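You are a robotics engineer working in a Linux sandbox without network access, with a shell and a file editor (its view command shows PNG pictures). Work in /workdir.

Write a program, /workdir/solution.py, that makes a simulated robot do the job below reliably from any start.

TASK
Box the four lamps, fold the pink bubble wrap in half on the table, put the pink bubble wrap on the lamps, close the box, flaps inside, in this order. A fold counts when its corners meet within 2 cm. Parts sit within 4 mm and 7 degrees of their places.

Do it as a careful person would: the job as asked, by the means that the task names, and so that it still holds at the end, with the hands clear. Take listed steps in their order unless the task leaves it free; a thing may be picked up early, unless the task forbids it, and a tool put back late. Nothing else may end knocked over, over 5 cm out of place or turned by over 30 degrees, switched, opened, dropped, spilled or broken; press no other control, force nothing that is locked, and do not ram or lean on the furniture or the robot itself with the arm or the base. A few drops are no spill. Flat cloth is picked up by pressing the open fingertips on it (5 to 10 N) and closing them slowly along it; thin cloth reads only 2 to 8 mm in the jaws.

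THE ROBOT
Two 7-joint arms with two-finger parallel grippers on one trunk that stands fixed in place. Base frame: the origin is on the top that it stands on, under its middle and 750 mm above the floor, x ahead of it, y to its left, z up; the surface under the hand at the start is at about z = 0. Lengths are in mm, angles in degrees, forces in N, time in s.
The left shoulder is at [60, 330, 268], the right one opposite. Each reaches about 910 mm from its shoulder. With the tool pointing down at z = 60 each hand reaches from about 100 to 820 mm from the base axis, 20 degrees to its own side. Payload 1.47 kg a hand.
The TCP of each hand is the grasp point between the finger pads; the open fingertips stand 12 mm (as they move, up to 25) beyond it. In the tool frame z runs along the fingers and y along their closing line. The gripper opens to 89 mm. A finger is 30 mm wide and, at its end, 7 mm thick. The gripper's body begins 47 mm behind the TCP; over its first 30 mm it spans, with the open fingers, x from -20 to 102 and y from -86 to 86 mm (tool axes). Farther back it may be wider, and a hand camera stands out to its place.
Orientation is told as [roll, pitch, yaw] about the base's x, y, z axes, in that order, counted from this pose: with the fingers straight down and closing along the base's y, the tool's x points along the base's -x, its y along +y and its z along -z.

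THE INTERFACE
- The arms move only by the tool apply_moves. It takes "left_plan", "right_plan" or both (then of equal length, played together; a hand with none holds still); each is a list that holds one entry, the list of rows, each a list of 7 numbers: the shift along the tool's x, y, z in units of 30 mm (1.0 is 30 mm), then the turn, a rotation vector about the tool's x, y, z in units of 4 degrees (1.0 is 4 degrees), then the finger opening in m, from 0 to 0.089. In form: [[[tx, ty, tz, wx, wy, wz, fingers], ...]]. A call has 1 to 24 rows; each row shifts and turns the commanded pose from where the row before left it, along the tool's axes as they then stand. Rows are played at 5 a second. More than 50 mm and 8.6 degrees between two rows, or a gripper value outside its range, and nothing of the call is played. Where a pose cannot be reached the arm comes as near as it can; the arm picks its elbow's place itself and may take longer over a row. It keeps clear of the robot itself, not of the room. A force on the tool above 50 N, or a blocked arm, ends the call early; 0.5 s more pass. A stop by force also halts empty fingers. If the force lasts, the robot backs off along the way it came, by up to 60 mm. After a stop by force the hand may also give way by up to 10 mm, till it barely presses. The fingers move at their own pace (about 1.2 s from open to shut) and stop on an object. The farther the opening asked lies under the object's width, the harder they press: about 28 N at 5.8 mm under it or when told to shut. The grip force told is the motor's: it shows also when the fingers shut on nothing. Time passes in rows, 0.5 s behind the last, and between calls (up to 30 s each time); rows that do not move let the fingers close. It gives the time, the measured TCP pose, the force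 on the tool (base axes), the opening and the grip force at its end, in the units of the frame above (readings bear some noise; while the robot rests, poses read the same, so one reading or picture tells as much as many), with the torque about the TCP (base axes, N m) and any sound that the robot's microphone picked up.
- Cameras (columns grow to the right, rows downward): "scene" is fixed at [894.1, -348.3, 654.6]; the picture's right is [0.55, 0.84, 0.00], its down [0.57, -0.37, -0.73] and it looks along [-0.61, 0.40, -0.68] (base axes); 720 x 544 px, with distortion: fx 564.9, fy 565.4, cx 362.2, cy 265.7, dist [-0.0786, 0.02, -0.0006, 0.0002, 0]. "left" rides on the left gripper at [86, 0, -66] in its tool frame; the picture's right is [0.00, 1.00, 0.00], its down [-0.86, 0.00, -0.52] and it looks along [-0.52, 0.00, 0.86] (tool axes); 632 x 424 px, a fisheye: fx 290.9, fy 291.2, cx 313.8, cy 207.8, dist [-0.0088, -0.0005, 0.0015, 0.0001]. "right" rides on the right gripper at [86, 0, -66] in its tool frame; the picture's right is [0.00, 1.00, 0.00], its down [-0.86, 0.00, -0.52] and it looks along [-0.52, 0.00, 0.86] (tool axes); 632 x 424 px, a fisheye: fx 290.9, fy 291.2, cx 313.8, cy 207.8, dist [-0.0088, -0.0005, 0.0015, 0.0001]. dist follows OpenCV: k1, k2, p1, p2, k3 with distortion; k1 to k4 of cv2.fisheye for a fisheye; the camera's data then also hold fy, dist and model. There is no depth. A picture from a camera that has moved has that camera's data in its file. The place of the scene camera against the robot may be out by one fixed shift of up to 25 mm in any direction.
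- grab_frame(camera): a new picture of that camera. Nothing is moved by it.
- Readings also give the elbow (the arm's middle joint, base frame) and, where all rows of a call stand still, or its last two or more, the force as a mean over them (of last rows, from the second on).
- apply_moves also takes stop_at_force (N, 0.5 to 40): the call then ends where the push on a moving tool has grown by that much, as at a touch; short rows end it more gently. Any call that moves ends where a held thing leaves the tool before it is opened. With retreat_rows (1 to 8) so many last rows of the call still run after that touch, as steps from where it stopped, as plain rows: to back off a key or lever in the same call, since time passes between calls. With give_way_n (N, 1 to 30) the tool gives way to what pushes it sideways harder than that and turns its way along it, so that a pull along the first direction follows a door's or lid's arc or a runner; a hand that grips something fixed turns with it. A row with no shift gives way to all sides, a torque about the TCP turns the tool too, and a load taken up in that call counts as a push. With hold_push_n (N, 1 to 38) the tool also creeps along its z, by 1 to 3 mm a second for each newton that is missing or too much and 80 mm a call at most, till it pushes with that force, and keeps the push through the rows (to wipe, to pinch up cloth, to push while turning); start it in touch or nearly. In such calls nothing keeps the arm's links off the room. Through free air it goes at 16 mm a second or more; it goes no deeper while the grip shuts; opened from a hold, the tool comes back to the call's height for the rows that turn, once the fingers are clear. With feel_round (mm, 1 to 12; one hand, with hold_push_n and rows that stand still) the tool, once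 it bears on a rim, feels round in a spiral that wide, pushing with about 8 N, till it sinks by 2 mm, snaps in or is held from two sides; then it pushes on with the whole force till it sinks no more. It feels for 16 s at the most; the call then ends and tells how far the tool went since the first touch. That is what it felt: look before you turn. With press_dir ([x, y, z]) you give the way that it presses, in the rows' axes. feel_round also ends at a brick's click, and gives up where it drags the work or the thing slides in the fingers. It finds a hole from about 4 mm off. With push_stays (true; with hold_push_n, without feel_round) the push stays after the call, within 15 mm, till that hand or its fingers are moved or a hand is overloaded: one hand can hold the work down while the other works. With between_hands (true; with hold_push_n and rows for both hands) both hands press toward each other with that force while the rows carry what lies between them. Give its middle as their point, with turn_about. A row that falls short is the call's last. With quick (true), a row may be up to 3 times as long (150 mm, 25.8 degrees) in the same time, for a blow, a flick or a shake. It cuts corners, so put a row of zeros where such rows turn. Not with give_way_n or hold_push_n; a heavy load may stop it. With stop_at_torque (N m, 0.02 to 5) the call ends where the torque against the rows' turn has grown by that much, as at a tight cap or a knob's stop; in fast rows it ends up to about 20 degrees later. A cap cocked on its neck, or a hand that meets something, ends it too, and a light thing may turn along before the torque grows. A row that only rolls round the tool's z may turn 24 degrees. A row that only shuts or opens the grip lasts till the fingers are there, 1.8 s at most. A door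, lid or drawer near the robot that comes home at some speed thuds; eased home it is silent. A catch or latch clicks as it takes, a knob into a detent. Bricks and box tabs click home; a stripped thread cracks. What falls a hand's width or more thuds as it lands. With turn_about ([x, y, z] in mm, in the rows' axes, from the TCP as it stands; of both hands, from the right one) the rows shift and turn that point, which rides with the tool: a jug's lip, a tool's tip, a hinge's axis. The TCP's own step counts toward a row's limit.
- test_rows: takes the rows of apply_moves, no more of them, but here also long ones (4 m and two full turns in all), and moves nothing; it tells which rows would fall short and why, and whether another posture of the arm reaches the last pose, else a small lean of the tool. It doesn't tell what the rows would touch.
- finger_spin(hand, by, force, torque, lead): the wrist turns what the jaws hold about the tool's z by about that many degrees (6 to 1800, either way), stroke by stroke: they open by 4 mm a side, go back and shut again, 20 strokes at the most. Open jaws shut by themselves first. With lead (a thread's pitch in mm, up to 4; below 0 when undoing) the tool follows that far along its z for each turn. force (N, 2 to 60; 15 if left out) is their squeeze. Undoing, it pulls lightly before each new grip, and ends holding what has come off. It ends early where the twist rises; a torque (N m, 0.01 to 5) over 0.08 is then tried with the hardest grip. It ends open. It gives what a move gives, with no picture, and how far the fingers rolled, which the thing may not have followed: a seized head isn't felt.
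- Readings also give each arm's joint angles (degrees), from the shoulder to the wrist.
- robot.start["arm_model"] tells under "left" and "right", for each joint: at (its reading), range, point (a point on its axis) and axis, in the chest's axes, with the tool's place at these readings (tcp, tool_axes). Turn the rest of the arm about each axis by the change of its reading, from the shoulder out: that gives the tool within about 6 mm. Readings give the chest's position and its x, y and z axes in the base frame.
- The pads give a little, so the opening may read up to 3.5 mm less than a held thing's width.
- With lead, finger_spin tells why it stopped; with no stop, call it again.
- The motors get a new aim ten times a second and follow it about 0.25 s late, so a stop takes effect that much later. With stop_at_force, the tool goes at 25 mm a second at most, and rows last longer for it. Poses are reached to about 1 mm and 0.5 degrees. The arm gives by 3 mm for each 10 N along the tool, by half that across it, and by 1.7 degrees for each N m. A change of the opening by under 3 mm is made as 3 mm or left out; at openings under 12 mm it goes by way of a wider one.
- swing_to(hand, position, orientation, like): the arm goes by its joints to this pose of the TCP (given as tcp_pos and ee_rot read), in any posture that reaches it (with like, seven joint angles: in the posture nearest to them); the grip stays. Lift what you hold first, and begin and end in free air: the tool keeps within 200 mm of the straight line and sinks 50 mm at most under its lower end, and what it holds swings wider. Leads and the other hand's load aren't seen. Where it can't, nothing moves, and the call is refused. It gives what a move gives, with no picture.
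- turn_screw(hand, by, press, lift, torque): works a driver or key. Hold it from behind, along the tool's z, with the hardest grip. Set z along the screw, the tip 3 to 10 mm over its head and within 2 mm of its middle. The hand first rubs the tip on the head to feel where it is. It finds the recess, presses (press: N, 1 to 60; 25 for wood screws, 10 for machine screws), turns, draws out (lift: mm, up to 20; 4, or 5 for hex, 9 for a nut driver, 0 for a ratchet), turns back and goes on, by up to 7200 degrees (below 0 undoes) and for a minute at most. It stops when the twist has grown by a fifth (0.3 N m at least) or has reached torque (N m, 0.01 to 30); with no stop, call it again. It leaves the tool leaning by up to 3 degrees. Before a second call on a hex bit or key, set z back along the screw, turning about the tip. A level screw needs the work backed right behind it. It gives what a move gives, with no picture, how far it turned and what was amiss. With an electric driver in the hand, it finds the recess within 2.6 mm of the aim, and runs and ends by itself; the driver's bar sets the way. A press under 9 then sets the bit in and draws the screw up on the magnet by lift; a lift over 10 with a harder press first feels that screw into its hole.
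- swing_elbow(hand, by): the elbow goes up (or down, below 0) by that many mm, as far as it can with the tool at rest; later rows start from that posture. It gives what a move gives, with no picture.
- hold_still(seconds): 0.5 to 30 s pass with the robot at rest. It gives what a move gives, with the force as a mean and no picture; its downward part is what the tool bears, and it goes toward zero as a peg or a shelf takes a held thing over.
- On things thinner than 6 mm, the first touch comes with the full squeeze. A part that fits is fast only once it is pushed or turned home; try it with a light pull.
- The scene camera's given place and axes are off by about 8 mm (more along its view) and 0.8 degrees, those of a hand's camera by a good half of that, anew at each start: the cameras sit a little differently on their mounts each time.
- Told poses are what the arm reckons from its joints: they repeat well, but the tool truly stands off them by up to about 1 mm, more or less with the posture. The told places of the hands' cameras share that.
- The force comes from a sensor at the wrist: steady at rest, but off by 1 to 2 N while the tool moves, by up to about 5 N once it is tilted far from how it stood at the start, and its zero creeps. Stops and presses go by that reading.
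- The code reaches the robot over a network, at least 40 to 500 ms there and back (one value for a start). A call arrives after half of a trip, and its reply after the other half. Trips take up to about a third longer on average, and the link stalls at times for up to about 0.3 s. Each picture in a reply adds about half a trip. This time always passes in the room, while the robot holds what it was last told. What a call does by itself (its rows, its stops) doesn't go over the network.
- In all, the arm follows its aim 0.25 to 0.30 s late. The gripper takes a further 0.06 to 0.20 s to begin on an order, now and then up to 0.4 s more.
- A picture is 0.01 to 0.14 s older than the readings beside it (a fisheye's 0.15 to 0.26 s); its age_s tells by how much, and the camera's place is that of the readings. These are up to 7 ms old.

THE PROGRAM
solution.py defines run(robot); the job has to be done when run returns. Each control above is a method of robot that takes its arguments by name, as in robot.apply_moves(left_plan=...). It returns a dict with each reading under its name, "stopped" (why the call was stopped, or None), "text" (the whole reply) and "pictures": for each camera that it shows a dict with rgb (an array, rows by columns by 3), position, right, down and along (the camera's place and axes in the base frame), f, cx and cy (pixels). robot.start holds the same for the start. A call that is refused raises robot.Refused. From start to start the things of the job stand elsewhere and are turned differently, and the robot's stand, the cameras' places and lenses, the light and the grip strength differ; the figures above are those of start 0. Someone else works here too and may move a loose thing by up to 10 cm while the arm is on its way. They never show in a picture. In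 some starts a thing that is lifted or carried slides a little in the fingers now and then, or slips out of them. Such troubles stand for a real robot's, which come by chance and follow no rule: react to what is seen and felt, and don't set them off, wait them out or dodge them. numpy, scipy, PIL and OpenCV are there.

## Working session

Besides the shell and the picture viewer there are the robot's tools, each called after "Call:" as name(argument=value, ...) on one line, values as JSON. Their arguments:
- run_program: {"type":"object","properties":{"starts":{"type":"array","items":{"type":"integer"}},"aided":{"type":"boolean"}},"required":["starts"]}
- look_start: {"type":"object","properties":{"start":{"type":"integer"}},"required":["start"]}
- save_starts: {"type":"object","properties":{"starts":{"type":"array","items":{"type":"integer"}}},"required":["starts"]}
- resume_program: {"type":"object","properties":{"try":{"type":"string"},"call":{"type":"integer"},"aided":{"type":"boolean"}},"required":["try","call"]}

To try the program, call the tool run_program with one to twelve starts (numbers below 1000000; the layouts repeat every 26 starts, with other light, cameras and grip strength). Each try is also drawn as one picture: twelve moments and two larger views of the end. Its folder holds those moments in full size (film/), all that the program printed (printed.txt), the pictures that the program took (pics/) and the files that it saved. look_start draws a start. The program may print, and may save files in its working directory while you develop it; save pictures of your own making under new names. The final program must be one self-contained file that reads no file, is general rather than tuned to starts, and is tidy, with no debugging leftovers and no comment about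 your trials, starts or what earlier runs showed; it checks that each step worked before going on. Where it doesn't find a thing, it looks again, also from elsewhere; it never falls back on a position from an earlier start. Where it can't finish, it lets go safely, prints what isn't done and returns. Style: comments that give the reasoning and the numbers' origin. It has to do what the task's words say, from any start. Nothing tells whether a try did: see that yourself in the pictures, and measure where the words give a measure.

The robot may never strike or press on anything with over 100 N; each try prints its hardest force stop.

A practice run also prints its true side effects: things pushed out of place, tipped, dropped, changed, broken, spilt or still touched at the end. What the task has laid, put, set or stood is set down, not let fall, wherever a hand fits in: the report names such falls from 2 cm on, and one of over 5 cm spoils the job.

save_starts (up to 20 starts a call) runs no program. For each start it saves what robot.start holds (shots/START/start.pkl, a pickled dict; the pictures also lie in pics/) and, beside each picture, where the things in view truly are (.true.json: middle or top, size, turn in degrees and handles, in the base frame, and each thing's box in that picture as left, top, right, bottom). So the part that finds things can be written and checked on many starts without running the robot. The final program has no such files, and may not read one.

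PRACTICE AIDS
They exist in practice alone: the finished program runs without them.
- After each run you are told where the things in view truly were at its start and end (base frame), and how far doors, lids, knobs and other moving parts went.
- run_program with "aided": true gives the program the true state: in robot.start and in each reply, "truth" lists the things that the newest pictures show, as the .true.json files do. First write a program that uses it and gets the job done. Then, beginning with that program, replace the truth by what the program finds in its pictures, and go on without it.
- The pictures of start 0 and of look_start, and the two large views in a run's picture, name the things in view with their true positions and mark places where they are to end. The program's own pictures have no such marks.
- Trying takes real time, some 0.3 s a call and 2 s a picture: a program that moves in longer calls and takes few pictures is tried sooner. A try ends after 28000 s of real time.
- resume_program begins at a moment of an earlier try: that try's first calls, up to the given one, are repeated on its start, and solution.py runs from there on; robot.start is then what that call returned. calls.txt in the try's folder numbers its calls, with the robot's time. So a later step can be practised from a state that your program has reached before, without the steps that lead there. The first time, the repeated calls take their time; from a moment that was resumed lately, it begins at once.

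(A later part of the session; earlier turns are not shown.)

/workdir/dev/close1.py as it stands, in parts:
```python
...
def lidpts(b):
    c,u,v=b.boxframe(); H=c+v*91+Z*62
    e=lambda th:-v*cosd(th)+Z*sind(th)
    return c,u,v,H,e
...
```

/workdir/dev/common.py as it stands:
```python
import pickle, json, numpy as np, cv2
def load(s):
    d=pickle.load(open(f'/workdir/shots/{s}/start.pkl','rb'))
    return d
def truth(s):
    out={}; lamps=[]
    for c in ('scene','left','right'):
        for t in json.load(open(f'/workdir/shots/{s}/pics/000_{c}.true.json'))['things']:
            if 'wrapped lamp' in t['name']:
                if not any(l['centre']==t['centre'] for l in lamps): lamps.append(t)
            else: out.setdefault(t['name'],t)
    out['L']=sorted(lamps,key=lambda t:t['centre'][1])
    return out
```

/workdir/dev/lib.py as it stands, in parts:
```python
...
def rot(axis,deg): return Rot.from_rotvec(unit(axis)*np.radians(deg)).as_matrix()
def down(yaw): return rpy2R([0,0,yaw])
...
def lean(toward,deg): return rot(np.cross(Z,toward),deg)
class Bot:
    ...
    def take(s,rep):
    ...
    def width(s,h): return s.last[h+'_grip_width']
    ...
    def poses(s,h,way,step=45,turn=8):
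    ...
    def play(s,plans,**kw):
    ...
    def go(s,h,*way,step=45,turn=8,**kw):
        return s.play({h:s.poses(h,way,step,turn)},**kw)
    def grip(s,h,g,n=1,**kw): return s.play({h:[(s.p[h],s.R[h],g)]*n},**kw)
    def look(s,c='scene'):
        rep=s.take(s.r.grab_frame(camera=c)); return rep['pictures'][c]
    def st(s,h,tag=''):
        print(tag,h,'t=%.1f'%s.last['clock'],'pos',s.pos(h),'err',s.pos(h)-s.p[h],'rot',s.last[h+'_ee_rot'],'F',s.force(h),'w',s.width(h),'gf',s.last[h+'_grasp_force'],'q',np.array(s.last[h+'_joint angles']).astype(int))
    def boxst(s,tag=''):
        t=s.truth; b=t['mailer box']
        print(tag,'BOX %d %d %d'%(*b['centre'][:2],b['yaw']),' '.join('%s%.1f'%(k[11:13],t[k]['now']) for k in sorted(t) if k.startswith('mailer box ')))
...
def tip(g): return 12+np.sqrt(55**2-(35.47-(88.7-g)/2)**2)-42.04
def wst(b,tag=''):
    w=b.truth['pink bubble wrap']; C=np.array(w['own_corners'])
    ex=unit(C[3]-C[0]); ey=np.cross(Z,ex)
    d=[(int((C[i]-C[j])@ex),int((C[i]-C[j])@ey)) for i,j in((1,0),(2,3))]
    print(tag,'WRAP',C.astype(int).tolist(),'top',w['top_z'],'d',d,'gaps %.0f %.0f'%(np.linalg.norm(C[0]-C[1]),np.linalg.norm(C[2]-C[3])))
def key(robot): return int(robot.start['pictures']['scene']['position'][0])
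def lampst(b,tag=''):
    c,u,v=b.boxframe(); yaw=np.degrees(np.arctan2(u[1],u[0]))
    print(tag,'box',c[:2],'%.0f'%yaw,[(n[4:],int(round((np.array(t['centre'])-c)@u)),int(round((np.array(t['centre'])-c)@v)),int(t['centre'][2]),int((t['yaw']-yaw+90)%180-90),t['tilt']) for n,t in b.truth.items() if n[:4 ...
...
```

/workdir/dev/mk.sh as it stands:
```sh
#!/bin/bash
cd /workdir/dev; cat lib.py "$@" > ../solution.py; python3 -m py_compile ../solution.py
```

Call:
resume_program(try="runs/018_start12", call=85, aided=true)

```text
start 12: the program ran to its end; ended at 264 s after 29 calls; force stops 0; side effects: none; picture: runs/029_start12/film.png
truly, at the start (base frame, mm): mailer box middle [466.0, -271.0, 30.0], turned 76.0 degrees; long wrapped lamp middle [325.0, 148.0, 21.0], turned -92.0 degrees; short wrapped lamp middle [341.0, 75.0, 21.0], turned -95.0 degrees; long wrapped lamp middle [318.0, 11.0, 21.0], turned -89.0 degrees; long wrapped lamp middle [225.0, -91.0, 21.0], turned -67.0 degrees; pink bubble wrap middle [540.0, 15.0, 2.0], its own corners [[458.0, 170.0, 2.0], [457.0, -140.0, 3.0], [622.0, -140.0, 2.0], [623.0, 170.0, 2.0]], 100% lying open; table top [350.0, -50.0, 0.0], turned -90.0 degrees; lamps top [466.0, -271.0, 45.0], turned 76.0 degrees; mailer box right flap middle [497.0, -142.0, 76.0], turned to 152.1 degrees (shut 0.0, open 180.0); mailer box lid middle [292.0, -226.0, 60.0], turned to 180.9 degrees (shut 0.0, open 180.0); white weighing tray middle [295.0, 258.0, 13.0], turned -90.0 degrees; mailer box left flap middle [430.0, -403.0, 58.0], turned to 180.1 degrees (shut 0.0, open 180.0); mailer box tuck flap middle [201.0, -204.0, 74.0], turned to 68.0 degrees (shut 90.0, open 0.0); marker pen middle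 [460.0, 370.0, 9.0], turned -70.0 degrees; green pass sticker middle [350.0, 358.0, 1.0], turned -70.0 degrees; green pass sticker middle [300.0, 355.0, 1.0], turned -80.0 degrees
truly, at the end (base frame, mm): mailer box middle [380.0, -153.0, 30.0], turned 0.0 degrees; pink bubble wrap middle [568.0, 24.0, 2.0], its own corners [[455.0, 159.0, 2.0], [520.0, -144.0, 3.0], [681.0, -110.0, 2.0], [617.0, 193.0, 2.0]], 100% lying open; lamps top [380.0, -153.0, 45.0], turned 0.0 degrees; mailer box tuck flap middle [380.0, -240.0, 46.0], turned to 87.3 degrees (shut 90.0, open 0.0); mailer box lid middle [380.0, -151.0, 62.0], turned to 0.2 degrees (shut 0.0, open 180.0); mailer box right flap middle [443.0, -151.0, 59.0], turned to 1.0 degrees (shut 0.0, open 180.0); blue bin middle [399.0, -632.0, 65.0], turned -96.0 degrees; small bubble wrap sheet middle [407.0, -632.0, 10.0], its own corners [[272.0, -531.0, 10.0], [254.0, -702.0, 10.0], [542.0, -733.0, 10.0], [560.0, -562.0, 10.0]], 100% lying open; large bubble wrap sheet middle [411.0, -634.0, 24.0], its own corners [[285.0, -523.0, 43.0], [255.0, -714.0, 37.0], [549.0, -744.0, 39.0], [559.0, -552.0, 39.0]], 89% lying open; small bubble wrap sheet middle [399.0, -633.0, 5.0], its own corners [[262.0, -535.0, 5.0], [247.0, -706.0, 6.0], [536.0, -732.0, 5.0], [551.0, -561.0, 5.0]], 100% lying open; small bubble wrap sheet middle [417.0, -634.0, 15.0], its own corners [[281.0, -535.0, 15.0], [265.0, -706.0, 15.0], [553.0, -734.0, 14.0], [570.0, -562.0, 15.0]], 100% lying open
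truly, parts that move: mailer box right flap turns from 0 (shut) to 180 (open) degrees: 152.1 at the start, 1 to 152.1 on the way, 1 at the end; mailer box lid turns from 0 (shut) to 180 (open) degrees: 180.9 at the start, -0 to 180.9 on the way, 0.2 at the end; mailer box left flap turns from 0 (shut) to 180 (open) degrees: 180.1 at the start, 1 to 180.1 on the way, 1 at the end; mailer box tuck flap turns from 90 (shut) to 0 (open) degrees: 68 at the start, 19.5 to 95 on the way, 87.3 at the end
 BOX 380 -154 0 le1.6 li12.4 ri1.6 tu72.7
 box [ 380. -154.] 0 [('170', 73, 0, 24, 2, 0), ('134', -18, 0, 24, -2, 0), ('171', 30, 0, 24, -1, 0), ('158', -71, 0, 24, 3, 0)]
bent BOX 380 -154 0 le1.6 li12.3 ri1.6 tu40.5
 BOX 380 -154 0 le1.6 li12.3 ri1.6 tu40.5
  HEARD thud 206.8
pushed BOX 380 -153 0 le1.6 li12.2 ri1.6 tu95.0
  HEARD thud 208.5
in BOX 380 -153 0 le1.0 li0.5 ri1.0 tu87.6
down BOX 380 -153 0 le1.0 li-0.0 ri1.0 tu87.1
 left t=209.8 pos [ 379.8 -197.1   84.4] err [0. 0. 0.] rot [40.1, 0.0, -180.0] F [ 0.4 -0.2  0.7] w 0.0 gf 23.3 q [ 27  31  33 116  59   7  -5]
 left t=251.0 pos [ 379.8 -197.1   84.4] err [0. 0. 0.] rot [40.1, 0.0, -180.0] F [ 0.4 -0.1  0.6] w 0.0 gf 23.0 q [ 27  31  33 116  59   7  -5]
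z2 BOX 380 -153 0 le1.0 li0.2 ri1.0 tu87.3
z4 BOX 380 -153 0 le1.0 li0.2 ri1.0 tu87.3
z6 BOX 380 -153 0 le1.0 li0.2 ri1.0 tu87.3
z9 BOX 380 -153 0 le1.0 li0.2 ri1.0 tu87.3
z12 BOX 380 -153 0 le1.0 li0.2 ri1.0 tu87.3
z15 BOX 380 -153 0 le1.0 li0.2 ri1.0 tu87.3
z18 BOX 380 -153 0 le1.0 li0.2 ri1.0 tu87.3
z21 BOX 380 -153 0 le1.0 li0.2 ri1.0 tu87.3
z24 BOX 380 -153 0 le1.0 li0.2 ri1.0 tu87.3
z28 BOX 380 -153 0 le1.0 li0.2 ri1.0 tu87.3
z40 BOX 380 -153 0 le1.0 li0.2 ri1.0 tu87.3
z80 BOX 380 -153 0 le1.0 li0.2 ri1.0 tu87.3
 box [ 380. -153.] 0 [('170', 73, 0, 24, 2, 0), ('134', -18, -1, 24, -2, 0), ('171', 30, 0, 24, -1, 0), ('158', -71, -1, 24, 3, 0)]
{"name": "mailer box lid", "centre": [380.0, -151.0, 62.0], "handles": [[380.0, -232.0, 63.0]], "moves": "turns", "axis": [-1.0, 0.0, 0.0], "pivot": [381.0, -62.0, 62.0], "now": 0.2, "shut_open": [0.0, 180.0]}
```

```bash
cd /workdir; cat > dev/e14.py <<'E'
def run(robot):
    b=Bot(robot); b.look(); b.look('right'); b.boxst(); lampst(b); b.g['left']=0; b.g['right']=80
    c,u,v,H,e=lidpts(b); RR=lean(-v,10)@b.R['right']; g=80
    lead=RR[:,2]*tip(g)+RR[:,0]*15*np.sign(RR[2,0])
    Q=lambda vv,z: c+v*vv+Z*z-lead
    p=b.p['left'].copy(); RL=b.R['left']
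    hold=lambda t:b.take(robot.hold_still(seconds=t))
    b.go('right',(Q(-135,106),RR))
    b.go('left',(p-Z*22,),step=6)
    b.go('left',(p-Z*40,),step=2,stop_at_force=2); b.boxst('flat'); hold(30)
    b.go('left',(p,),step=12); b.boxst('bent')
    R=[(Q(a,z),RR,g) for a,z in ((-110,106),(-104,103),(-102,95),(-99,88),(-94,81),(-89,76),(-84,73),(-84,73),(-84,73),(-84,73),(-105,73),(-125,73),(-125,73))]
    L=[(p-Z*a,RL,0) for a in (0,0,0,0,0,0,0,5,12,16,22,28,32)]
    b.play({'right':R,'left':L}); b.boxst('in'); b.st('left'); p=b.p['left'].copy()
    for t in (20,20): hold(t)
    for z in (2,4,6,9,12,15,18,21,24,28,40,80):
        b.go('left',(p+Z*z,),step=4); b.boxst('z%d'%z)
    b.look('right'); lampst(b)
    for t in (30,30): hold(t); b.boxst()
E
dev/mk.sh steps.py close1.py e14.py
```

```text
(no output)
```

Call:
resume_program(try="runs/018_start12", call=85, aided=true)

```text
start 12: the program ran to its end; ended at 330 s after 25 calls; force stops 0; side effects: none; picture: runs/030_start12/film.png
truly, at the start (base frame, mm): mailer box middle [466.0, -271.0, 30.0], turned 76.0 degrees; long wrapped lamp middle [325.0, 148.0, 21.0], turned -92.0 degrees; short wrapped lamp middle [341.0, 75.0, 21.0], turned -95.0 degrees; long wrapped lamp middle [318.0, 11.0, 21.0], turned -89.0 degrees; long wrapped lamp middle [225.0, -91.0, 21.0], turned -67.0 degrees; pink bubble wrap middle [540.0, 15.0, 2.0], its own corners [[458.0, 170.0, 2.0], [457.0, -140.0, 3.0], [622.0, -140.0, 2.0], [623.0, 170.0, 2.0]], 100% lying open; table top [350.0, -50.0, 0.0], turned -90.0 degrees; lamps top [466.0, -271.0, 45.0], turned 76.0 degrees; mailer box right flap middle [497.0, -142.0, 76.0], turned to 152.1 degrees (shut 0.0, open 180.0); mailer box lid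 middle [292.0, -226.0, 60.0], turned to 180.9 degrees (shut 0.0, open 180.0); white weighing tray middle [295.0, 258.0, 13.0], turned -90.0 degrees; mailer box left flap middle [430.0, -403.0, 58.0], turned to 180.1 degrees (shut 0.0, open 180.0); mailer box tuck flap middle [201.0, -204.0, 74.0], turned to 68.0 degrees (shut 90.0, open 0.0); marker pen middle [460.0, 370.0, 9.0], turned -70.0 degrees; green pass sticker middle [350.0, 358.0, 1.0], turned -70.0 degrees; green pass sticker middle [300.0, 355.0, 1.0], turned -80.0 degrees
truly, at the end (base frame, mm): mailer box middle [380.0, -152.0, 30.0], turned 0.0 degrees; pink bubble wrap middle [568.0, 24.0, 2.0], its own corners [[455.0, 159.0, 2.0], [520.0, -144.0, 3.0], [681.0, -110.0, 2.0], [617.0, 193.0, 2.0]], 100% lying open; lamps top [380.0, -152.0, 45.0], turned 0.0 degrees; mailer box tuck flap middle [380.0, -239.0, 49.0], turned to 88.2 degrees (shut 90.0, open 0.0); mailer box lid middle [380.0, -150.0, 63.0], turned to 1.1 degrees (shut 0.0, open 180.0); mailer box right flap middle [443.0, -150.0, 59.0], turned to 1.0 degrees (shut 0.0, open 180.0); blue bin middle [399.0, -632.0, 65.0], turned -96.0 degrees; small bubble wrap sheet middle [407.0, -632.0, 10.0], its own corners [[272.0, -531.0, 10.0], [254.0, -702.0, 10.0], [542.0, -733.0, 10.0], [560.0, -562.0, 10.0]], 100% lying open; large bubble wrap sheet middle [411.0, -634.0, 24.0], its own corners [[285.0, -523.0, 43.0], [255.0, -714.0, 37.0], [549.0, -744.0, 39.0], [559.0, -552.0, 39.0]], 89% lying open; small bubble wrap sheet middle [399.0, -633.0, 5.0], its own corners [[262.0, -535.0, 5.0], [247.0, -706.0, 6.0], [536.0, -732.0, 5.0], [551.0, -561.0, 5.0]], 100% lying open; small bubble wrap sheet middle [417.0, -634.0, 15.0], its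 own corners [[281.0, -535.0, 15.0], [265.0, -706.0, 15.0], [553.0, -734.0, 14.0], [570.0, -562.0, 15.0]], 100% lying open
truly, parts that move: mailer box right flap turns from 0 (shut) to 180 (open) degrees: 152.1 at the start, 1 to 152.1 on the way, 1 at the end; mailer box lid turns from 0 (shut) to 180 (open) degrees: 180.9 at the start, -0 to 180.9 on the way, 1.1 at the end; mailer box left flap turns from 0 (shut) to 180 (open) degrees: 180.1 at the start, 1 to 180.1 on the way, 1 at the end; mailer box tuck flap turns from 90 (shut) to 0 (open) degrees: 68 at the start, -0 to 88.2 on the way, 88.2 at the end
 BOX 380 -154 0 le1.6 li12.4 ri1.6 tu72.7
 box [ 380. -154.] 0 [('170', 73, 0, 24, 2, 0), ('134', -18, 0, 24, -2, 0), ('171', 30, 0, 24, -1, 0), ('158', -71, 0, 24, 3, 0)]
  HEARD thud 180.5
flat BOX 380 -154 0 le1.0 li0.1 ri1.0 tu-0.0
bent BOX 380 -154 0 le1.6 li12.0 ri1.6 tu21.9
  HEARD thud, thud, thud 215.5
in BOX 380 -152 0 le1.0 li-0.0 ri1.0 tu87.1
 left t=215.5 pos [ 379.4 -196.9   84.6] err [ 0.  -0.1  0.3] rot [40.1, 0.0, -180.0] F [ 0.5 -0.4  0.8] w 0.0 gf 22.5 q [ 27  31  33 116  59   7  -5]
z2 BOX 380 -152 0 le1.0 li0.2 ri1.0 tu87.3
z4 BOX 380 -152 0 le1.0 li1.1 ri1.0 tu88.2
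z6 BOX 380 -152 0 le1.0 li1.1 ri1.0 tu88.2
z9 BOX 380 -152 0 le1.0 li1.1 ri1.0 tu88.2
z12 BOX 380 -152 0 le1.0 li1.1 ri1.0 tu88.2
z15 BOX 380 -152 0 le1.0 li1.1 ri1.0 tu88.2
z18 BOX 380 -152 0 le1.0 li1.1 ri1.0 tu88.2
z21 BOX 380 -152 0 le1.0 li1.1 ri1.0 tu88.2
z24 BOX 380 -152 0 le1.0 li1.1 ri1.0 tu88.2
z28 BOX 380 -152 0 le1.0 li1.1 ri1.0 tu88.2
z40 BOX 380 -152 0 le1.0 li1.1 ri1.0 tu88.2
z80 BOX 380 -152 0 le1.0 li1.1 ri1.0 tu88.2
 box [ 380. -152.] 0 [('170', 73, 0, 24, 2, 0), ('134', -18, -2, 24, -2, 0), ('171', 30, 0, 24, -1, 0), ('158', -71, -2, 24, 3, 0)]
 BOX 380 -152 0 le1.0 li1.1 ri1.0 tu88.2
 BOX 380 -152 0 le1.0 li1.1 ri1.0 tu88.2
```

```bash
cd /workdir; python3 - <<'E'
import cv2,numpy as np
ims=[]
for s in (1,5,9,14,18,22):
    im=cv2.imread(f'shots/{s}/pics/000_right.png'); cv2.putText(im,str(s),(4,16),0,0.55,(0,255,255),1); ims.append(im)
cv2.imwrite('dev/a.png',np.vstack([np.hstack(ims[i:i+3]) for i in (0,3)]))
E
ls runs/012_start12/pics; cat shots/1/pics/000_right.json
```

```text
000_left.json
000_left.png
000_right.json
000_right.png
000_scene.json
000_scene.png
001_left.json
001_left.png
002_right.json
002_right.png
013_scene.json
013_scene.png
060_right.json
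060_right.png
{"position": [331.1, -200.7, 365.8], "right": [0.0012, 1.0, -0.0026], "down": [0.8548, 0.0003, 0.5189], "along": [0.5189, -0.0028, -0.8548], "f": 290.9, "cx": 313.8, "cy": 207.8, "fy": 291.2, "dist": [-0.0088, -0.0005, 0.0015, 0.0001], "model": "fisheye", "age_s": 0.173}
```

View /workdir/dev/a.png

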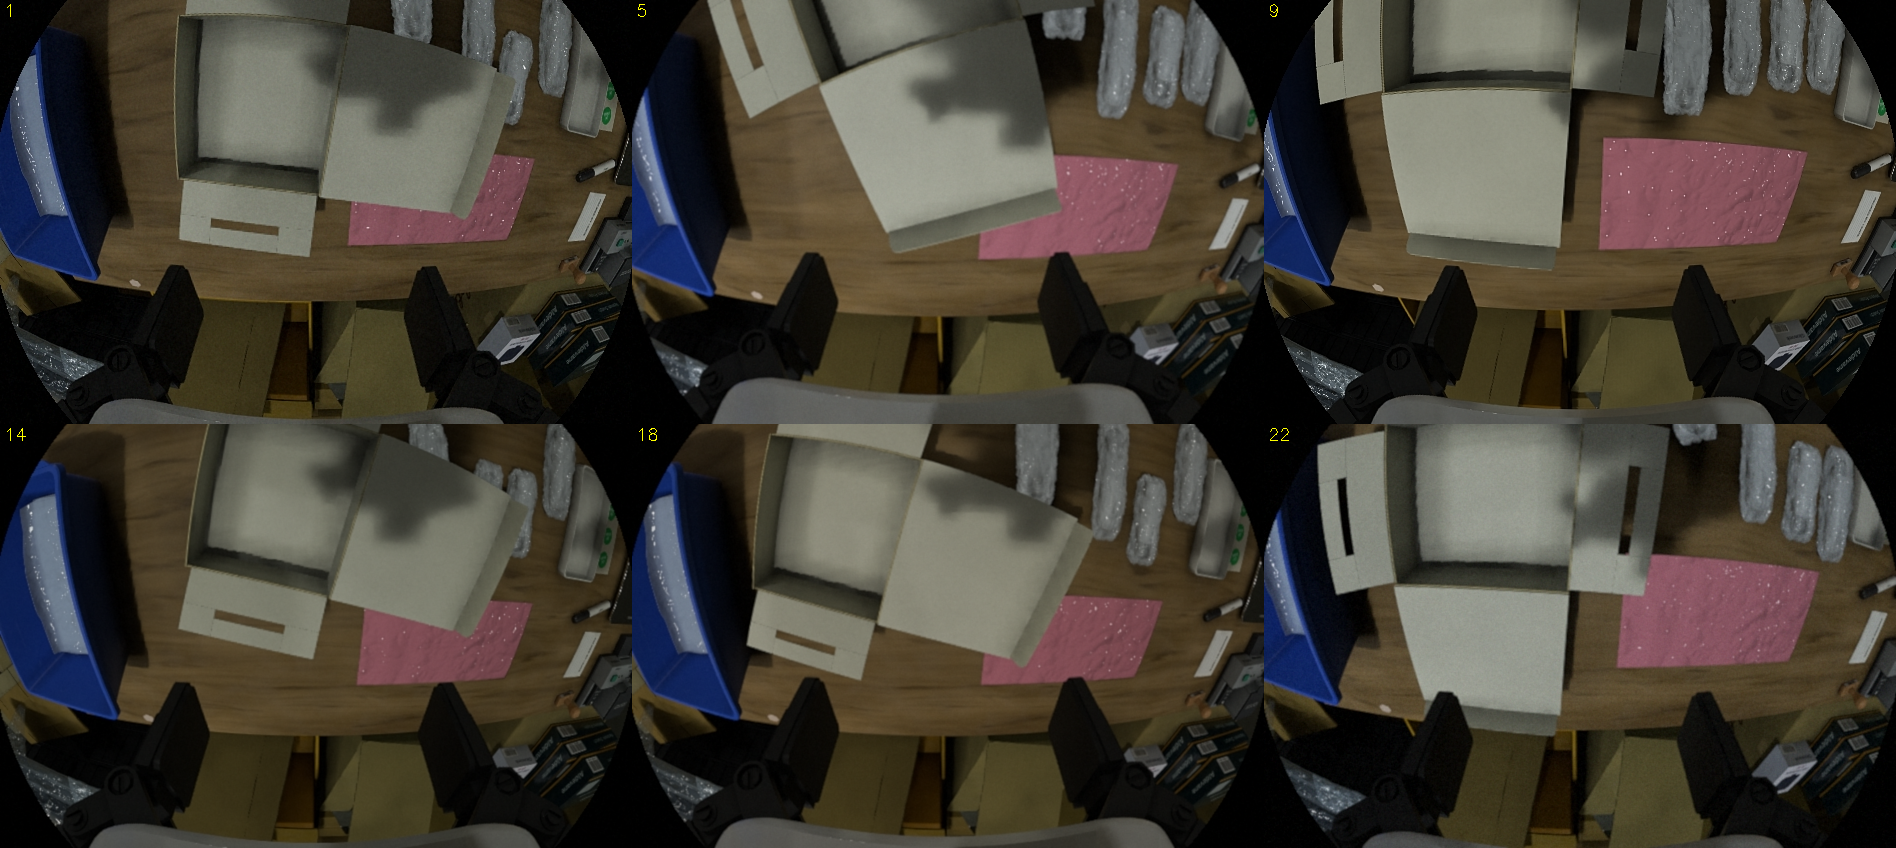

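```bash
cd /workdir; for e in e3 e4 e5 e6; do echo "== $e"; cat dev/$e.py | cut -c1-200| head -40; done; for r in 005_start9 006_start9 007_start9 008_start9 009_start9 009_start35 010_start9 010_start24 010_start35; do echo "== $r"; grep -E "WRAP|pinch" runs/$r/printed.txt | cut -c1-170 | tail -8; done
```

```text
== e3
def run(robot):
    b=Bot(robot)
    b.go('right',([330,-300,300],down(0)))
    h='left'
    W=np.array(b.truth['pink bubble wrap']['own_corners'])
    p=W.mean(0); g=40
    b.go(h,([p[0],p[1],130],down(0),g),([p[0],p[1],tip(g)+10],))
    b.go(h,([p[0],p[1],tip(g)-5],),step=2,stop_at_force=4); b.st(h,'wrap touch')
    rep=b.go(h,(None,None,g,2),(None,None,0,12),(None,None,0,3),hold_push_n=7); b.st(h,'pinch')
    b.look(h); wst(b)
    b.go(h,(b.p[h]+Z*100,),step=15); b.st(h,'lift'); b.look(); wst(b)
    b.go(h,(b.p[h]+Z*90,),step=15); b.st(h,'lift'); b.look(h); b.look(); wst(b)
    # fingers trail toward -y while the hand goes +y
    R=rot([1,0,0],-45)@down(0)
    def tcp(y,z): return np.array([p[0],p[1]+y,z])-R[:,2]*24
    b.go(h,(tcp(-20,170),R),step=15,turn=5); b.look(); wst(b)
    for y,z in ((30,120),(80,70),(120,35),(145,12)):
        b.go(h,(tcp(y,z),),step=10); b.look(); wst(b,(y,z))
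    b.st(h)
    b.grip(h,25); b.go(h,(b.p[h]-R[:,2]*40,),step=8); b.look(); wst(b)
    b.go(h,(b.p[h]+Z*120,down(0))); b.look(h); b.look(); wst(b)
    b.take(robot.hold_still(seconds=5)); b.look(); wst(b)
== e4
def run(robot):
    b=Bot(robot); h='left'
    b.look(); wst(b)
    # crease: closed tips pressed on the fold
    for x in (540,485,595):
        y=195
        b.go(h,([x,y,100],down(0),0),([x,y,70],))
        b.go(h,([x,y,20],),step=5,stop_at_force=15); b.st(h,'press')
        b.look(); wst(b,'pressed')
        b.go(h,([x,y,100],),step=15); b.look(); wst(b,'after')
    W=np.array(b.truth['pink bubble wrap']['own_corners'])
    p=W.mean(0)+[0,60,0]; g=50
    b.go(h,([p[0],p[1],100],down(0),g),([p[0],p[1],tip(g)+20],),step=15)
    b.go(h,([p[0],p[1],tip(g)-5],),step=2,stop_at_force=4); b.st(h,'wrap touch')
    rep=b.go(h,(None,None,g,2),(None,None,0,14),(None,None,0,3),hold_push_n=7); b.st(h,'pinch')
    b.look(h); wst(b)
    b.go(h,(b.p[h]+Z*100,),step=15); b.st(h,'lift'); b.look(); b.look(h); wst(b)
    b.go(h,(b.p[h]-Z*95,),step=15); b.grip(h,50); b.go(h,(b.p[h]+Z*100,),step=15); b.look(); b.look(h); wst(b)
== e5
def run(robot):
    b=Bot(robot); h='left'
    b.look(); wst(b)
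    g=70
    b.go(h,([555,105,100],down(90),g),([555,105,tip(g)+20],),step=25)
    b.go(h,([555,105,tip(g)-5],),step=2,stop_at_force=2); b.st(h,'touch'); b.look(); wst(b)
    b.go(h,(b.p[h]+[-10,0,0],),step=2); b.st(h,'drag'); b.look(); wst(b)
    b.go(h,(b.p[h]+[-8,0,0],down(81)),step=2,turn=2); b.st(h,'drag'); b.look(); wst(b)
    b.go(h,(b.p[h]+Z*100,),step=15); b.look(); wst(b)
    b.go(h,([555,115,tip(g)+20],down(90)),step=25)
    b.go(h,([555,115,tip(g)-5],),step=2,stop_at_force=2); b.st(h,'touch'); b.look(); wst(b)
    b.go(h,(b.p[h]+Z*2,)); b.st(h,'touch');
    b.go(h,(b.p[h]+[0,20,0],),step=2); b.st(h,'drag'); b.look(); wst(b)
    b.go(h,(b.p[h]+[0,-30,0],),step=2); b.st(h,'drag'); b.look(); wst(b)
    b.go(h,(b.p[h]+Z*100,),step=15); b.look(); wst(b)
== e6
def run(robot):
    b=Bot(robot); h='left'
    hold=robot.start['pictures']['scene']['position'][0]<900
    W=np.array(b.truth['pink bubble wrap']['own_corners'])
    m=W.mean(0); g=40
    p=m+[0,126,0]
    b.go('right',([330,-300,300],down(0)))
    b.go(h,([p[0],p[1],130],down(0),g),([p[0],p[1],tip(g)+10],))
    b.go(h,([p[0],p[1],tip(g)-5],),step=2,stop_at_force=4)
    rep=b.go(h,(None,None,g,2),(None,None,0,12),(None,None,0,3),hold_push_n=7); b.st(h,'pinch')
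    b.look(h); wst(b)
    if hold:
        W=np.array(b.truth['pink bubble wrap']['own_corners']); e=(W[1]+W[2])/2
        R=rot([1,0,0],10)@down(0); q=np.array([e[0],e[1]+18,0])-R[:,2]*24
        b.go('right',(q+Z*200,R,0),(q+Z*14,)); b.go('right',(q-Z*3,),step=2,stop_at_force=4); b.st('right')
        path=[(112,60,0),(70,110,0),(20,120,5),(-10,110,15),None,(-45,100,45),(-80,65,55),(-105,25,55)]
    else:
        path=[(120,80,0),(90,150,25),(40,165,50),(-20,130,55),(-70,80,55),(-105,25,55)]
    for w in path:
        if w is None:
            b.go('right',(b.p['right']+[0,-20,60],),([330,-300,300],down(0))); b.look(); wst(b,'unheld'); continue
        y,z,t=w
        R=rot([1,0,0],t)@down(0)
        if z==25:
            W=np.array(b.truth['pink bubble wrap']['own_corners']); e=(W[1]+W[2])/2
            y=e[1]+42-m[1]; m[0]=e[0]
        b.go(h,(np.array([m[0],m[1]+y,z])-R[:,2]*24,R),step=12,turn=5); b.look(); wst(b,w)
    b.look(h); b.st(h)
    b.grip(h,30); b.look(h); wst(b,'open'); b.go(h,(b.p[h]-R[:,2]*50,),step=8); b.look(); wst(b)
    b.go(h,(b.p[h]+Z*120+[0,80,0],down(0))); b.look(h); wst(b)
== 005_start9
pinch left t=187.0 pos [541.8 184.8  29.3] err [0. 0. 0.] rot [-0.2, -0.2, 0.0] F [0.3 0.  6.8] w 11.6 gf 20.6
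== 006_start9
 WRAP [[454, 28, 27], [463, -28, 46], [627, -10, 43], [612, 50, 20]] top 172.0 open 0.27 gaps 60 66
(30, 120) WRAP [[455, 27, 3], [465, 7, 3], [629, 20, 2], [620, 33, 2]] top 122.0 open 0.32 gaps 22 16
(80, 70) WRAP [[455, 41, 2], [466, 12, 3], [631, 23, 2], [620, 46, 2]] top 72.0 open 0.46 gaps 31 25
(120, 35) WRAP [[453, 61, 2], [466, 40, 4], [630, 50, 6], [618, 58, 2]] top 44.0 open 0.5 gaps 25 15
(145, 12) WRAP [[450, 77, 2], [467, 63, 13], [630, 74, 17], [614, 70, 2]] top 34.0 open 0.5 gaps 25 22
 WRAP [[449, 71, 2], [473, 66, 7], [637, 85, 6], [614, 63, 2]] top 47.0 open 0.49 gaps 25 32
 WRAP [[449, 71, 2], [473, 66, 7], [637, 85, 6], [614, 63, 2]] top 47.0 open 0.49 gaps 25 32
 WRAP [[449, 71, 2], [473, 66, 7], [637, 85, 6], [614, 63, 2]] top 47.0 open 0.49 gaps 25 32
== 007_start9
pressed WRAP [[455, 74, 2], [481, 61, 7], [643, 89, 20], [619, 69, 2]] top 49.0 open 0.51 gaps 29 36
after WRAP [[454, 74, 2], [482, 66, 6], [644, 95, 9], [619, 71, 2]] top 43.0 open 0.51 gaps 29 35
pressed WRAP [[455, 75, 2], [478, 67, 9], [642, 88, 6], [620, 72, 2]] top 39.0 open 0.52 gaps 25 27
after WRAP [[455, 75, 2], [484, 66, 5], [646, 101, 7], [620, 75, 2]] top 37.0 open 0.52 gaps 31 37
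pinch left t=70.3 pos [550.  139.1  33.2] err [0. 0. 0.] rot [0.1, -0.1, 0.0] F [0.2 0.2 7.6] w 10.8 gf 15.5
 WRAP [[464, 74, 3], [502, 72, 7], [644, 103, 5], [615, 82, 2]] top 35.0 open 0.44 gaps 38 36
 WRAP [[464, 81, 72], [494, 86, 71], [645, 115, 95], [611, 92, 66]] top 121.0 open 0.36 gaps 30 50
 WRAP [[458, 86, 2], [487, 74, 2], [645, 119, 6], [619, 88, 2]] top 35.0 open 0.46 gaps 31 41
== 008_start9
 WRAP [[450, 71, 2], [475, 61, 7], [639, 80, 7], [614, 63, 2]] top 40.0 open 0.51 gaps 27 31
 WRAP [[439, 71, 2], [465, 61, 7], [628, 80, 6], [604, 63, 2]] top 41.0 open 0.51 gaps 28 30
 WRAP [[427, 88, 2], [451, 74, 7], [616, 68, 7], [589, 54, 2]] top 40.0 open 0.51 gaps 28 31
 WRAP [[427, 88, 2], [454, 75, 8], [619, 73, 7], [588, 54, 2]] top 47.0 open 0.51 gaps 31 37
 WRAP [[428, 88, 2], [458, 72, 7], [623, 74, 7], [589, 54, 2]] top 39.0 open 0.52 gaps 34 40
 WRAP [[427, 105, 2], [458, 92, 7], [623, 94, 5], [588, 70, 2]] top 39.0 open 0.53 gaps 34 43
 WRAP [[426, 102, 2], [458, 66, 6], [622, 70, 5], [587, 66, 2]] top 46.0 open 0.51 gaps 48 35
 WRAP [[426, 102, 2], [461, 83, 6], [626, 89, 6], [587, 66, 2]] top 46.0 open 0.51 gaps 40 45
== 009_start9
(90, 150, 25) WRAP [[460, 178, 154], [481, -42, 3], [646, -25, 2], [608, 190, 165]] top 165.0 open 0.72 gaps 268 272
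(40, 165, 50) WRAP [[460, 122, 179], [482, -42, 3], [646, -26, 2], [608, 128, 193]] top 193.0 open 0.54 gaps 242 248
(-20, 130, 55) WRAP [[461, 59, 145], [503, -132, 3], [665, -98, 2], [609, 63, 162]] top 162.0 open 0.62 gaps 242 234
(-70, 80, 55) WRAP [[461, 47, 132], [511, -160, 3], [672, -122, 2], [609, 50, 149]] top 149.0 open 0.67 gaps 249 235
(-105, 25, 55) WRAP [[460, 47, 131], [512, -161, 3], [672, -122, 2], [609, 50, 148]] top 148.0 open 0.67 gaps 250 234
open WRAP [[443, 99, 21], [520, -190, 3], [679, -145, 2], [596, 141, 7]] top 22.0 open 1.0 gaps 300 298
 WRAP [[442, 99, 21], [520, -190, 3], [679, -145, 2], [596, 141, 2]] top 22.0 open 1.0 gaps 300 298
 WRAP [[442, 99, 20], [520, -190, 3], [679, -145, 2], [596, 141, 2]] top 20.0 open 1.0 gaps 300 298
== 009_start35
(-10, 110, 15) WRAP [[464, 81, 124], [463, -78, 3], [628, -76, 2], [608, 91, 133]] top 133.0 open 0.56 gaps 200 213
unheld WRAP [[462, 78, 120], [482, -159, 3], [647, -142, 2], [610, 91, 125]] top 125.0 open 0.77 gaps 265 266
(-45, 100, 45) WRAP [[463, 36, 119], [493, -188, 3], [657, -164, 2], [611, 45, 128]] top 128.0 open 0.74 gaps 254 248
(-80, 65, 55) WRAP [[462, 24, 105], [502, -213, 3], [664, -183, 2], [610, 33, 116]] top 116.0 open 0.78 gaps 261 250
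(-105, 25, 55) WRAP [[462, 24, 105], [502, -213, 3], [664, -184, 2], [610, 33, 116]] top 116.0 open 0.78 gaps 261 251
open WRAP [[452, 53, 25], [509, -239, 3], [670, -203, 2], [605, 83, 8]] top 25.0 open 0.98 gaps 298 293
 WRAP [[451, 53, 23], [508, -239, 3], [670, -203, 2], [605, 83, 2]] top 23.0 open 0.99 gaps 298 293
 WRAP [[449, 54, 18], [509, -239, 3], [670, -203, 2], [605, 83, 2]] top 18.0 open 0.99 gaps 299 293
== 010_start9
 WRAP [[462, 110, 52], [468, -16, 61], [632, -6, 68], [626, 121, 59]] top 192.0 d [(-2, -126), (-2, -127)] gaps 126 127
 WRAP [[453, 45, 27], [459, -26, 51], [624, -13, 48], [613, 61, 22]] top 172.0 d [(-1, -71), (2, -74)] gaps 75 79
 WRAP [[454, 77, 2], [463, 67, 13], [627, 76, 19], [619, 74, 2]] top 36.0 d [(9, -9), (7, 2)] gaps 17 19
released WRAP [[455, 77, 2], [474, 57, 3], [638, 75, 7], [620, 75, 2]] top 47.0 d [(19, -19), (17, 0)] gaps 28 19
pinched 9.6 20.4
 WRAP [[461, 78, 2], [498, 57, 10], [623, 68, 6], [612, 76, 2]] top 33.0 d [(37, -20), (11, -7)] gaps 43 14
 WRAP [[461, 85, 72], [481, 79, 65], [627, 85, 76], [605, 88, 59]] top 123.0 d [(20, -6), (20, -3)] gaps 22 28
 WRAP [[457, 90, 2], [487, 55, 6], [639, 89, 20], [619, 84, 2]] top 44.0 d [(31, -33), (19, 5)] gaps 46 27
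== 010_start24
 WRAP [[456, 205, 98], [462, 20, 89], [626, 26, 97], [620, 210, 90]] top 200.0 d [(0, -184), (0, -183)] gaps 185 184
 WRAP [[458, 88, 40], [455, 22, 74], [619, 18, 81], [618, 79, 35]] top 179.0 d [(0, -66), (2, -60)] gaps 74 76
 WRAP [[455, 141, 2], [450, 136, 7], [615, 137, 7], [620, 136, 2]] top 32.0 d [(-4, -5), (-5, 0)] gaps 9 7
released WRAP [[456, 151, 2], [457, 136, 2], [621, 146, 6], [621, 148, 2]] top 44.0 d [(1, -14), (0, -1)] gaps 15 4
pinched 12.4 19.2
 WRAP [[464, 149, 2], [473, 137, 6], [616, 148, 7], [615, 148, 2]] top 31.0 d [(9, -11), (0, 0)] gaps 16 5
 WRAP [[462, 159, 75], [467, 148, 79], [620, 160, 93], [609, 151, 71]] top 119.0 d [(5, -10), (9, 9)] gaps 13 26
 WRAP [[457, 158, 2], [464, 127, 16], [620, 149, 29], [621, 152, 2]] top 47.0 d [(8, -30), (0, -3)] gaps 35 27
== 010_start35
 WRAP [[445, 124, 68], [453, 3, 62], [617, 19, 50], [607, 141, 50]] top 193.0 d [(-3, -120), (-2, -121)] gaps 121 122
 WRAP [[442, 44, 36], [449, -35, 71], [613, -34, 59], [601, 36, 10]] top 177.0 d [(5, -77), (7, -68)] gaps 87 86
 WRAP [[444, 84, 2], [458, 72, 12], [619, 77, 33], [608, 64, 2]] top 49.0 d [(15, -10), (9, 14)] gaps 21 35
released WRAP [[441, 83, 2], [453, 84, 7], [618, 81, 7], [604, 58, 2]] top 46.0 d [(11, 2), (10, 24)] gaps 13 27
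pinched 8.7 27.4
 WRAP [[443, 89, 2], [475, 77, 7], [610, 83, 7], [599, 65, 2]] top 36.0 d [(33, -6), (8, 19)] gaps 35 22
 WRAP [[442, 97, 85], [467, 89, 80], [612, 93, 84], [594, 76, 55]] top 123.0 d [(26, -4), (9, 18)] gaps 27 38
 WRAP [[437, 116, 2], [446, 97, 2], [606, 84, 9], [595, 69, 2]] top 44.0 d [(14, -15), (6, 17)] gaps 21 20
```

```bash
cd /workdir; python3 - <<'E'
import cv2,numpy as np,glob
fs=sorted(glob.glob('runs/010_start*/pics/0[0-9][0-9]_left.png'))
fs=[f for f in fs if '000_' not in f]; print(fs)
ims=[]
for f in fs[:6]:
    im=cv2.imread(f); cv2.putText(im,f[5:],(4,16),0,0.55,(0,255,255),1); ims.append(im)
while len(ims)<6: ims.append(ims[0]*0)
cv2.imwrite('dev/a.png',np.vstack([np.hstack(ims[i:i+3]) for i in (0,3)]))
E
```

```text
['runs/010_start24/pics/014_left.png', 'runs/010_start24/pics/025_left.png', 'runs/010_start35/pics/013_left.png', 'runs/010_start35/pics/024_left.png', 'runs/010_start9/pics/014_left.png', 'runs/010_start9/pics/025_left.png']
```

View /workdir/dev/a.png

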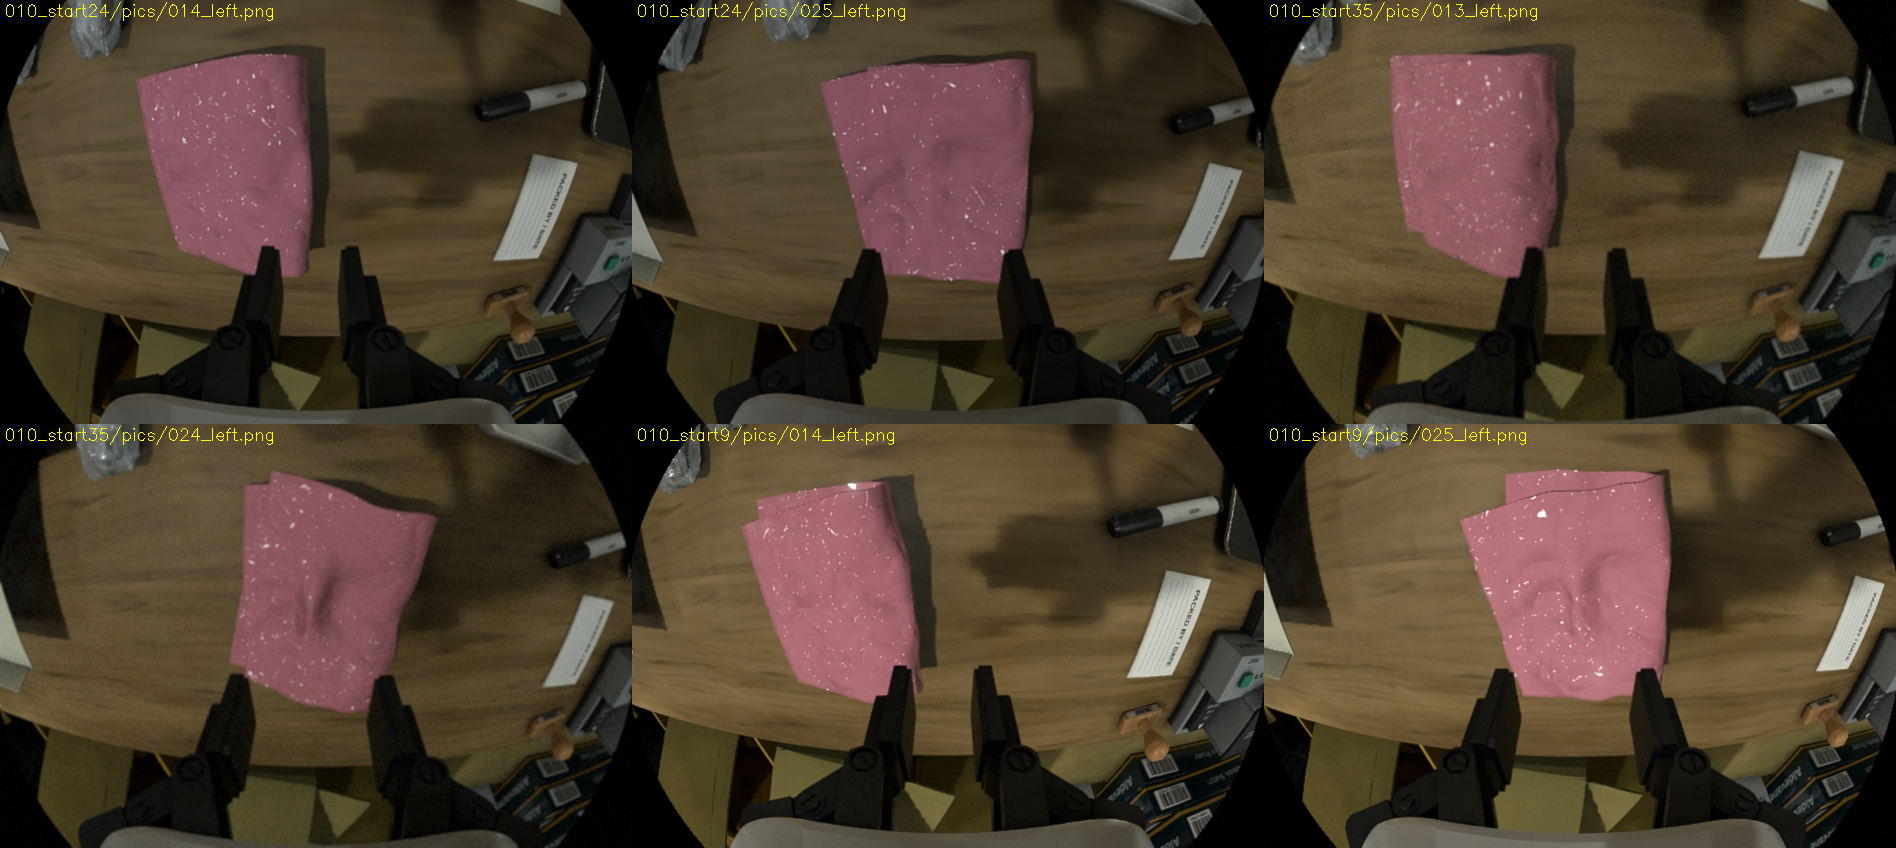

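```bash
cd /workdir; cat > dev/e15.py <<'E'
def W_(b): return np.array(b.truth['pink bubble wrap']['own_corners'])
def pinch(b,h,p,R,g,n=12,f=7):
    b.go(h,([p[0],p[1],80],R,g),([p[0],p[1],tip(g)+14],))
    b.go(h,([p[0],p[1],tip(g)-5],),step=3,stop_at_force=3)
    b.go(h,(None,None,g,1),(None,None,0,n),(None,None,0,2),hold_push_n=f)
    print('pinched',b.width(h),b.last[h+'_grasp_force'])
def run(robot):
    b=Bot(robot); h='left'
    psi,g,bias,pg,pyaw,pin=VAR[key(robot)]; print(VAR[key(robot)])
    p=W_(b).mean(0)+[0,bias,0]
    b.play({'right':b.poses('right',[([330,-300,300],down(0))]),h:b.poses(h,[([p[0],p[1],200],down(psi),g)])})
    pinch(b,h,p,down(psi),g)
    b.go(h,(b.p[h]+Z*180,down(0)),step=20)
    R=rot([1,0,0],-45)@down(0)
    def tcp(y,z): return np.array([p[0],p[1]+y,z])-R[:,2]*24
    b.go(h,(tcp(-20,170),R),step=15,turn=6)
    b.go(h,*[(tcp(y,z),) for y,z in ((30,120),(80,70),(120,35),(145,12))],step=12); wst(b,'laid')
    b.grip(h,25); b.go(h,(b.p[h]-R[:,2]*40,),(b.p[h]+Z*120,down(0)),step=15); wst(b,'released')
    W=W_(b); x=W[:,0].mean(); y=W[:,1].min(); y1=W[:,1].max()
    b.go(h,([x,y-28,100],down(90),89),([x,y-28,tip(89)+1.5],)); b.st(h)
    b.go(h,([x,y1-15+15,tip(89)+1.5],),step=5); wst(b,'jogged'); b.st(h)
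    b.go(h,(b.p[h]-[0,10,0],),(b.p[h]+Z*100,)); b.look(h); wst(b,'free')
    W=W_(b); p=W.mean(0)+[0,pin,0]
    pinch(b,h,p,down(pyaw),pg); wst(b); z=b.p[h][2]
    b.go(h,([p[0],p[1]+50,130],),([p[0],p[1]+50,200],),step=15); wst(b,'lifted'); b.look()
    b.go(h,([p[0],p[1]+60,130],),([p[0],p[1]+20,70],),([p[0],p[1]-10,z+4],),step=12); wst(b,'down')
    b.go(h,(None,None,pg*0.6,4)); b.go(h,(b.p[h]+Z*100,),step=15); wst(b,'end'); b.look(h)
E
python3 - <<'E'
import sys; sys.path.insert(0,'/workdir/dev')
from common import *
K={s:int(load(s)['pictures']['scene']['position'][0]) for s in range(40)}; print(K)
V={6:(7,60,4,50,0,35),9:(0,60,4,50,90,25),22:(4,75,4,50,0,15),24:(0,75,4,36,0,26),32:(7,50,4,70,90,30),35:(0,88,4,70,0,25)}
open('/workdir/dev/var.py','w').write('VAR=%r\n'%{K[s]:v for s,v in V.items()})
E
dev/mk.sh var.py e15.py
```

```text
{0: 894, 1: 648, 2: 1071, 3: 774, 4: 894, 5: 759, 6: 413, 7: 929, 8: 838, 9: 1022, 10: 1232, 11: 857, 12: 1025, 13: 605, 14: 1131, 15: 743, 16: 1285, 17: 970, 18: 1039, 19: 980, 20: 796, 21: 851, 22: 194, 23: 831, 24: 866, 25: 1324, 26: 899, 27: 1110, 28: 1067, 29: 968, 30: 951, 31: 863, 32: 977, 33: 967, 34: 594, 35: 755, 36: 949, 37: 1008, 38: 862, 39: 962}
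```

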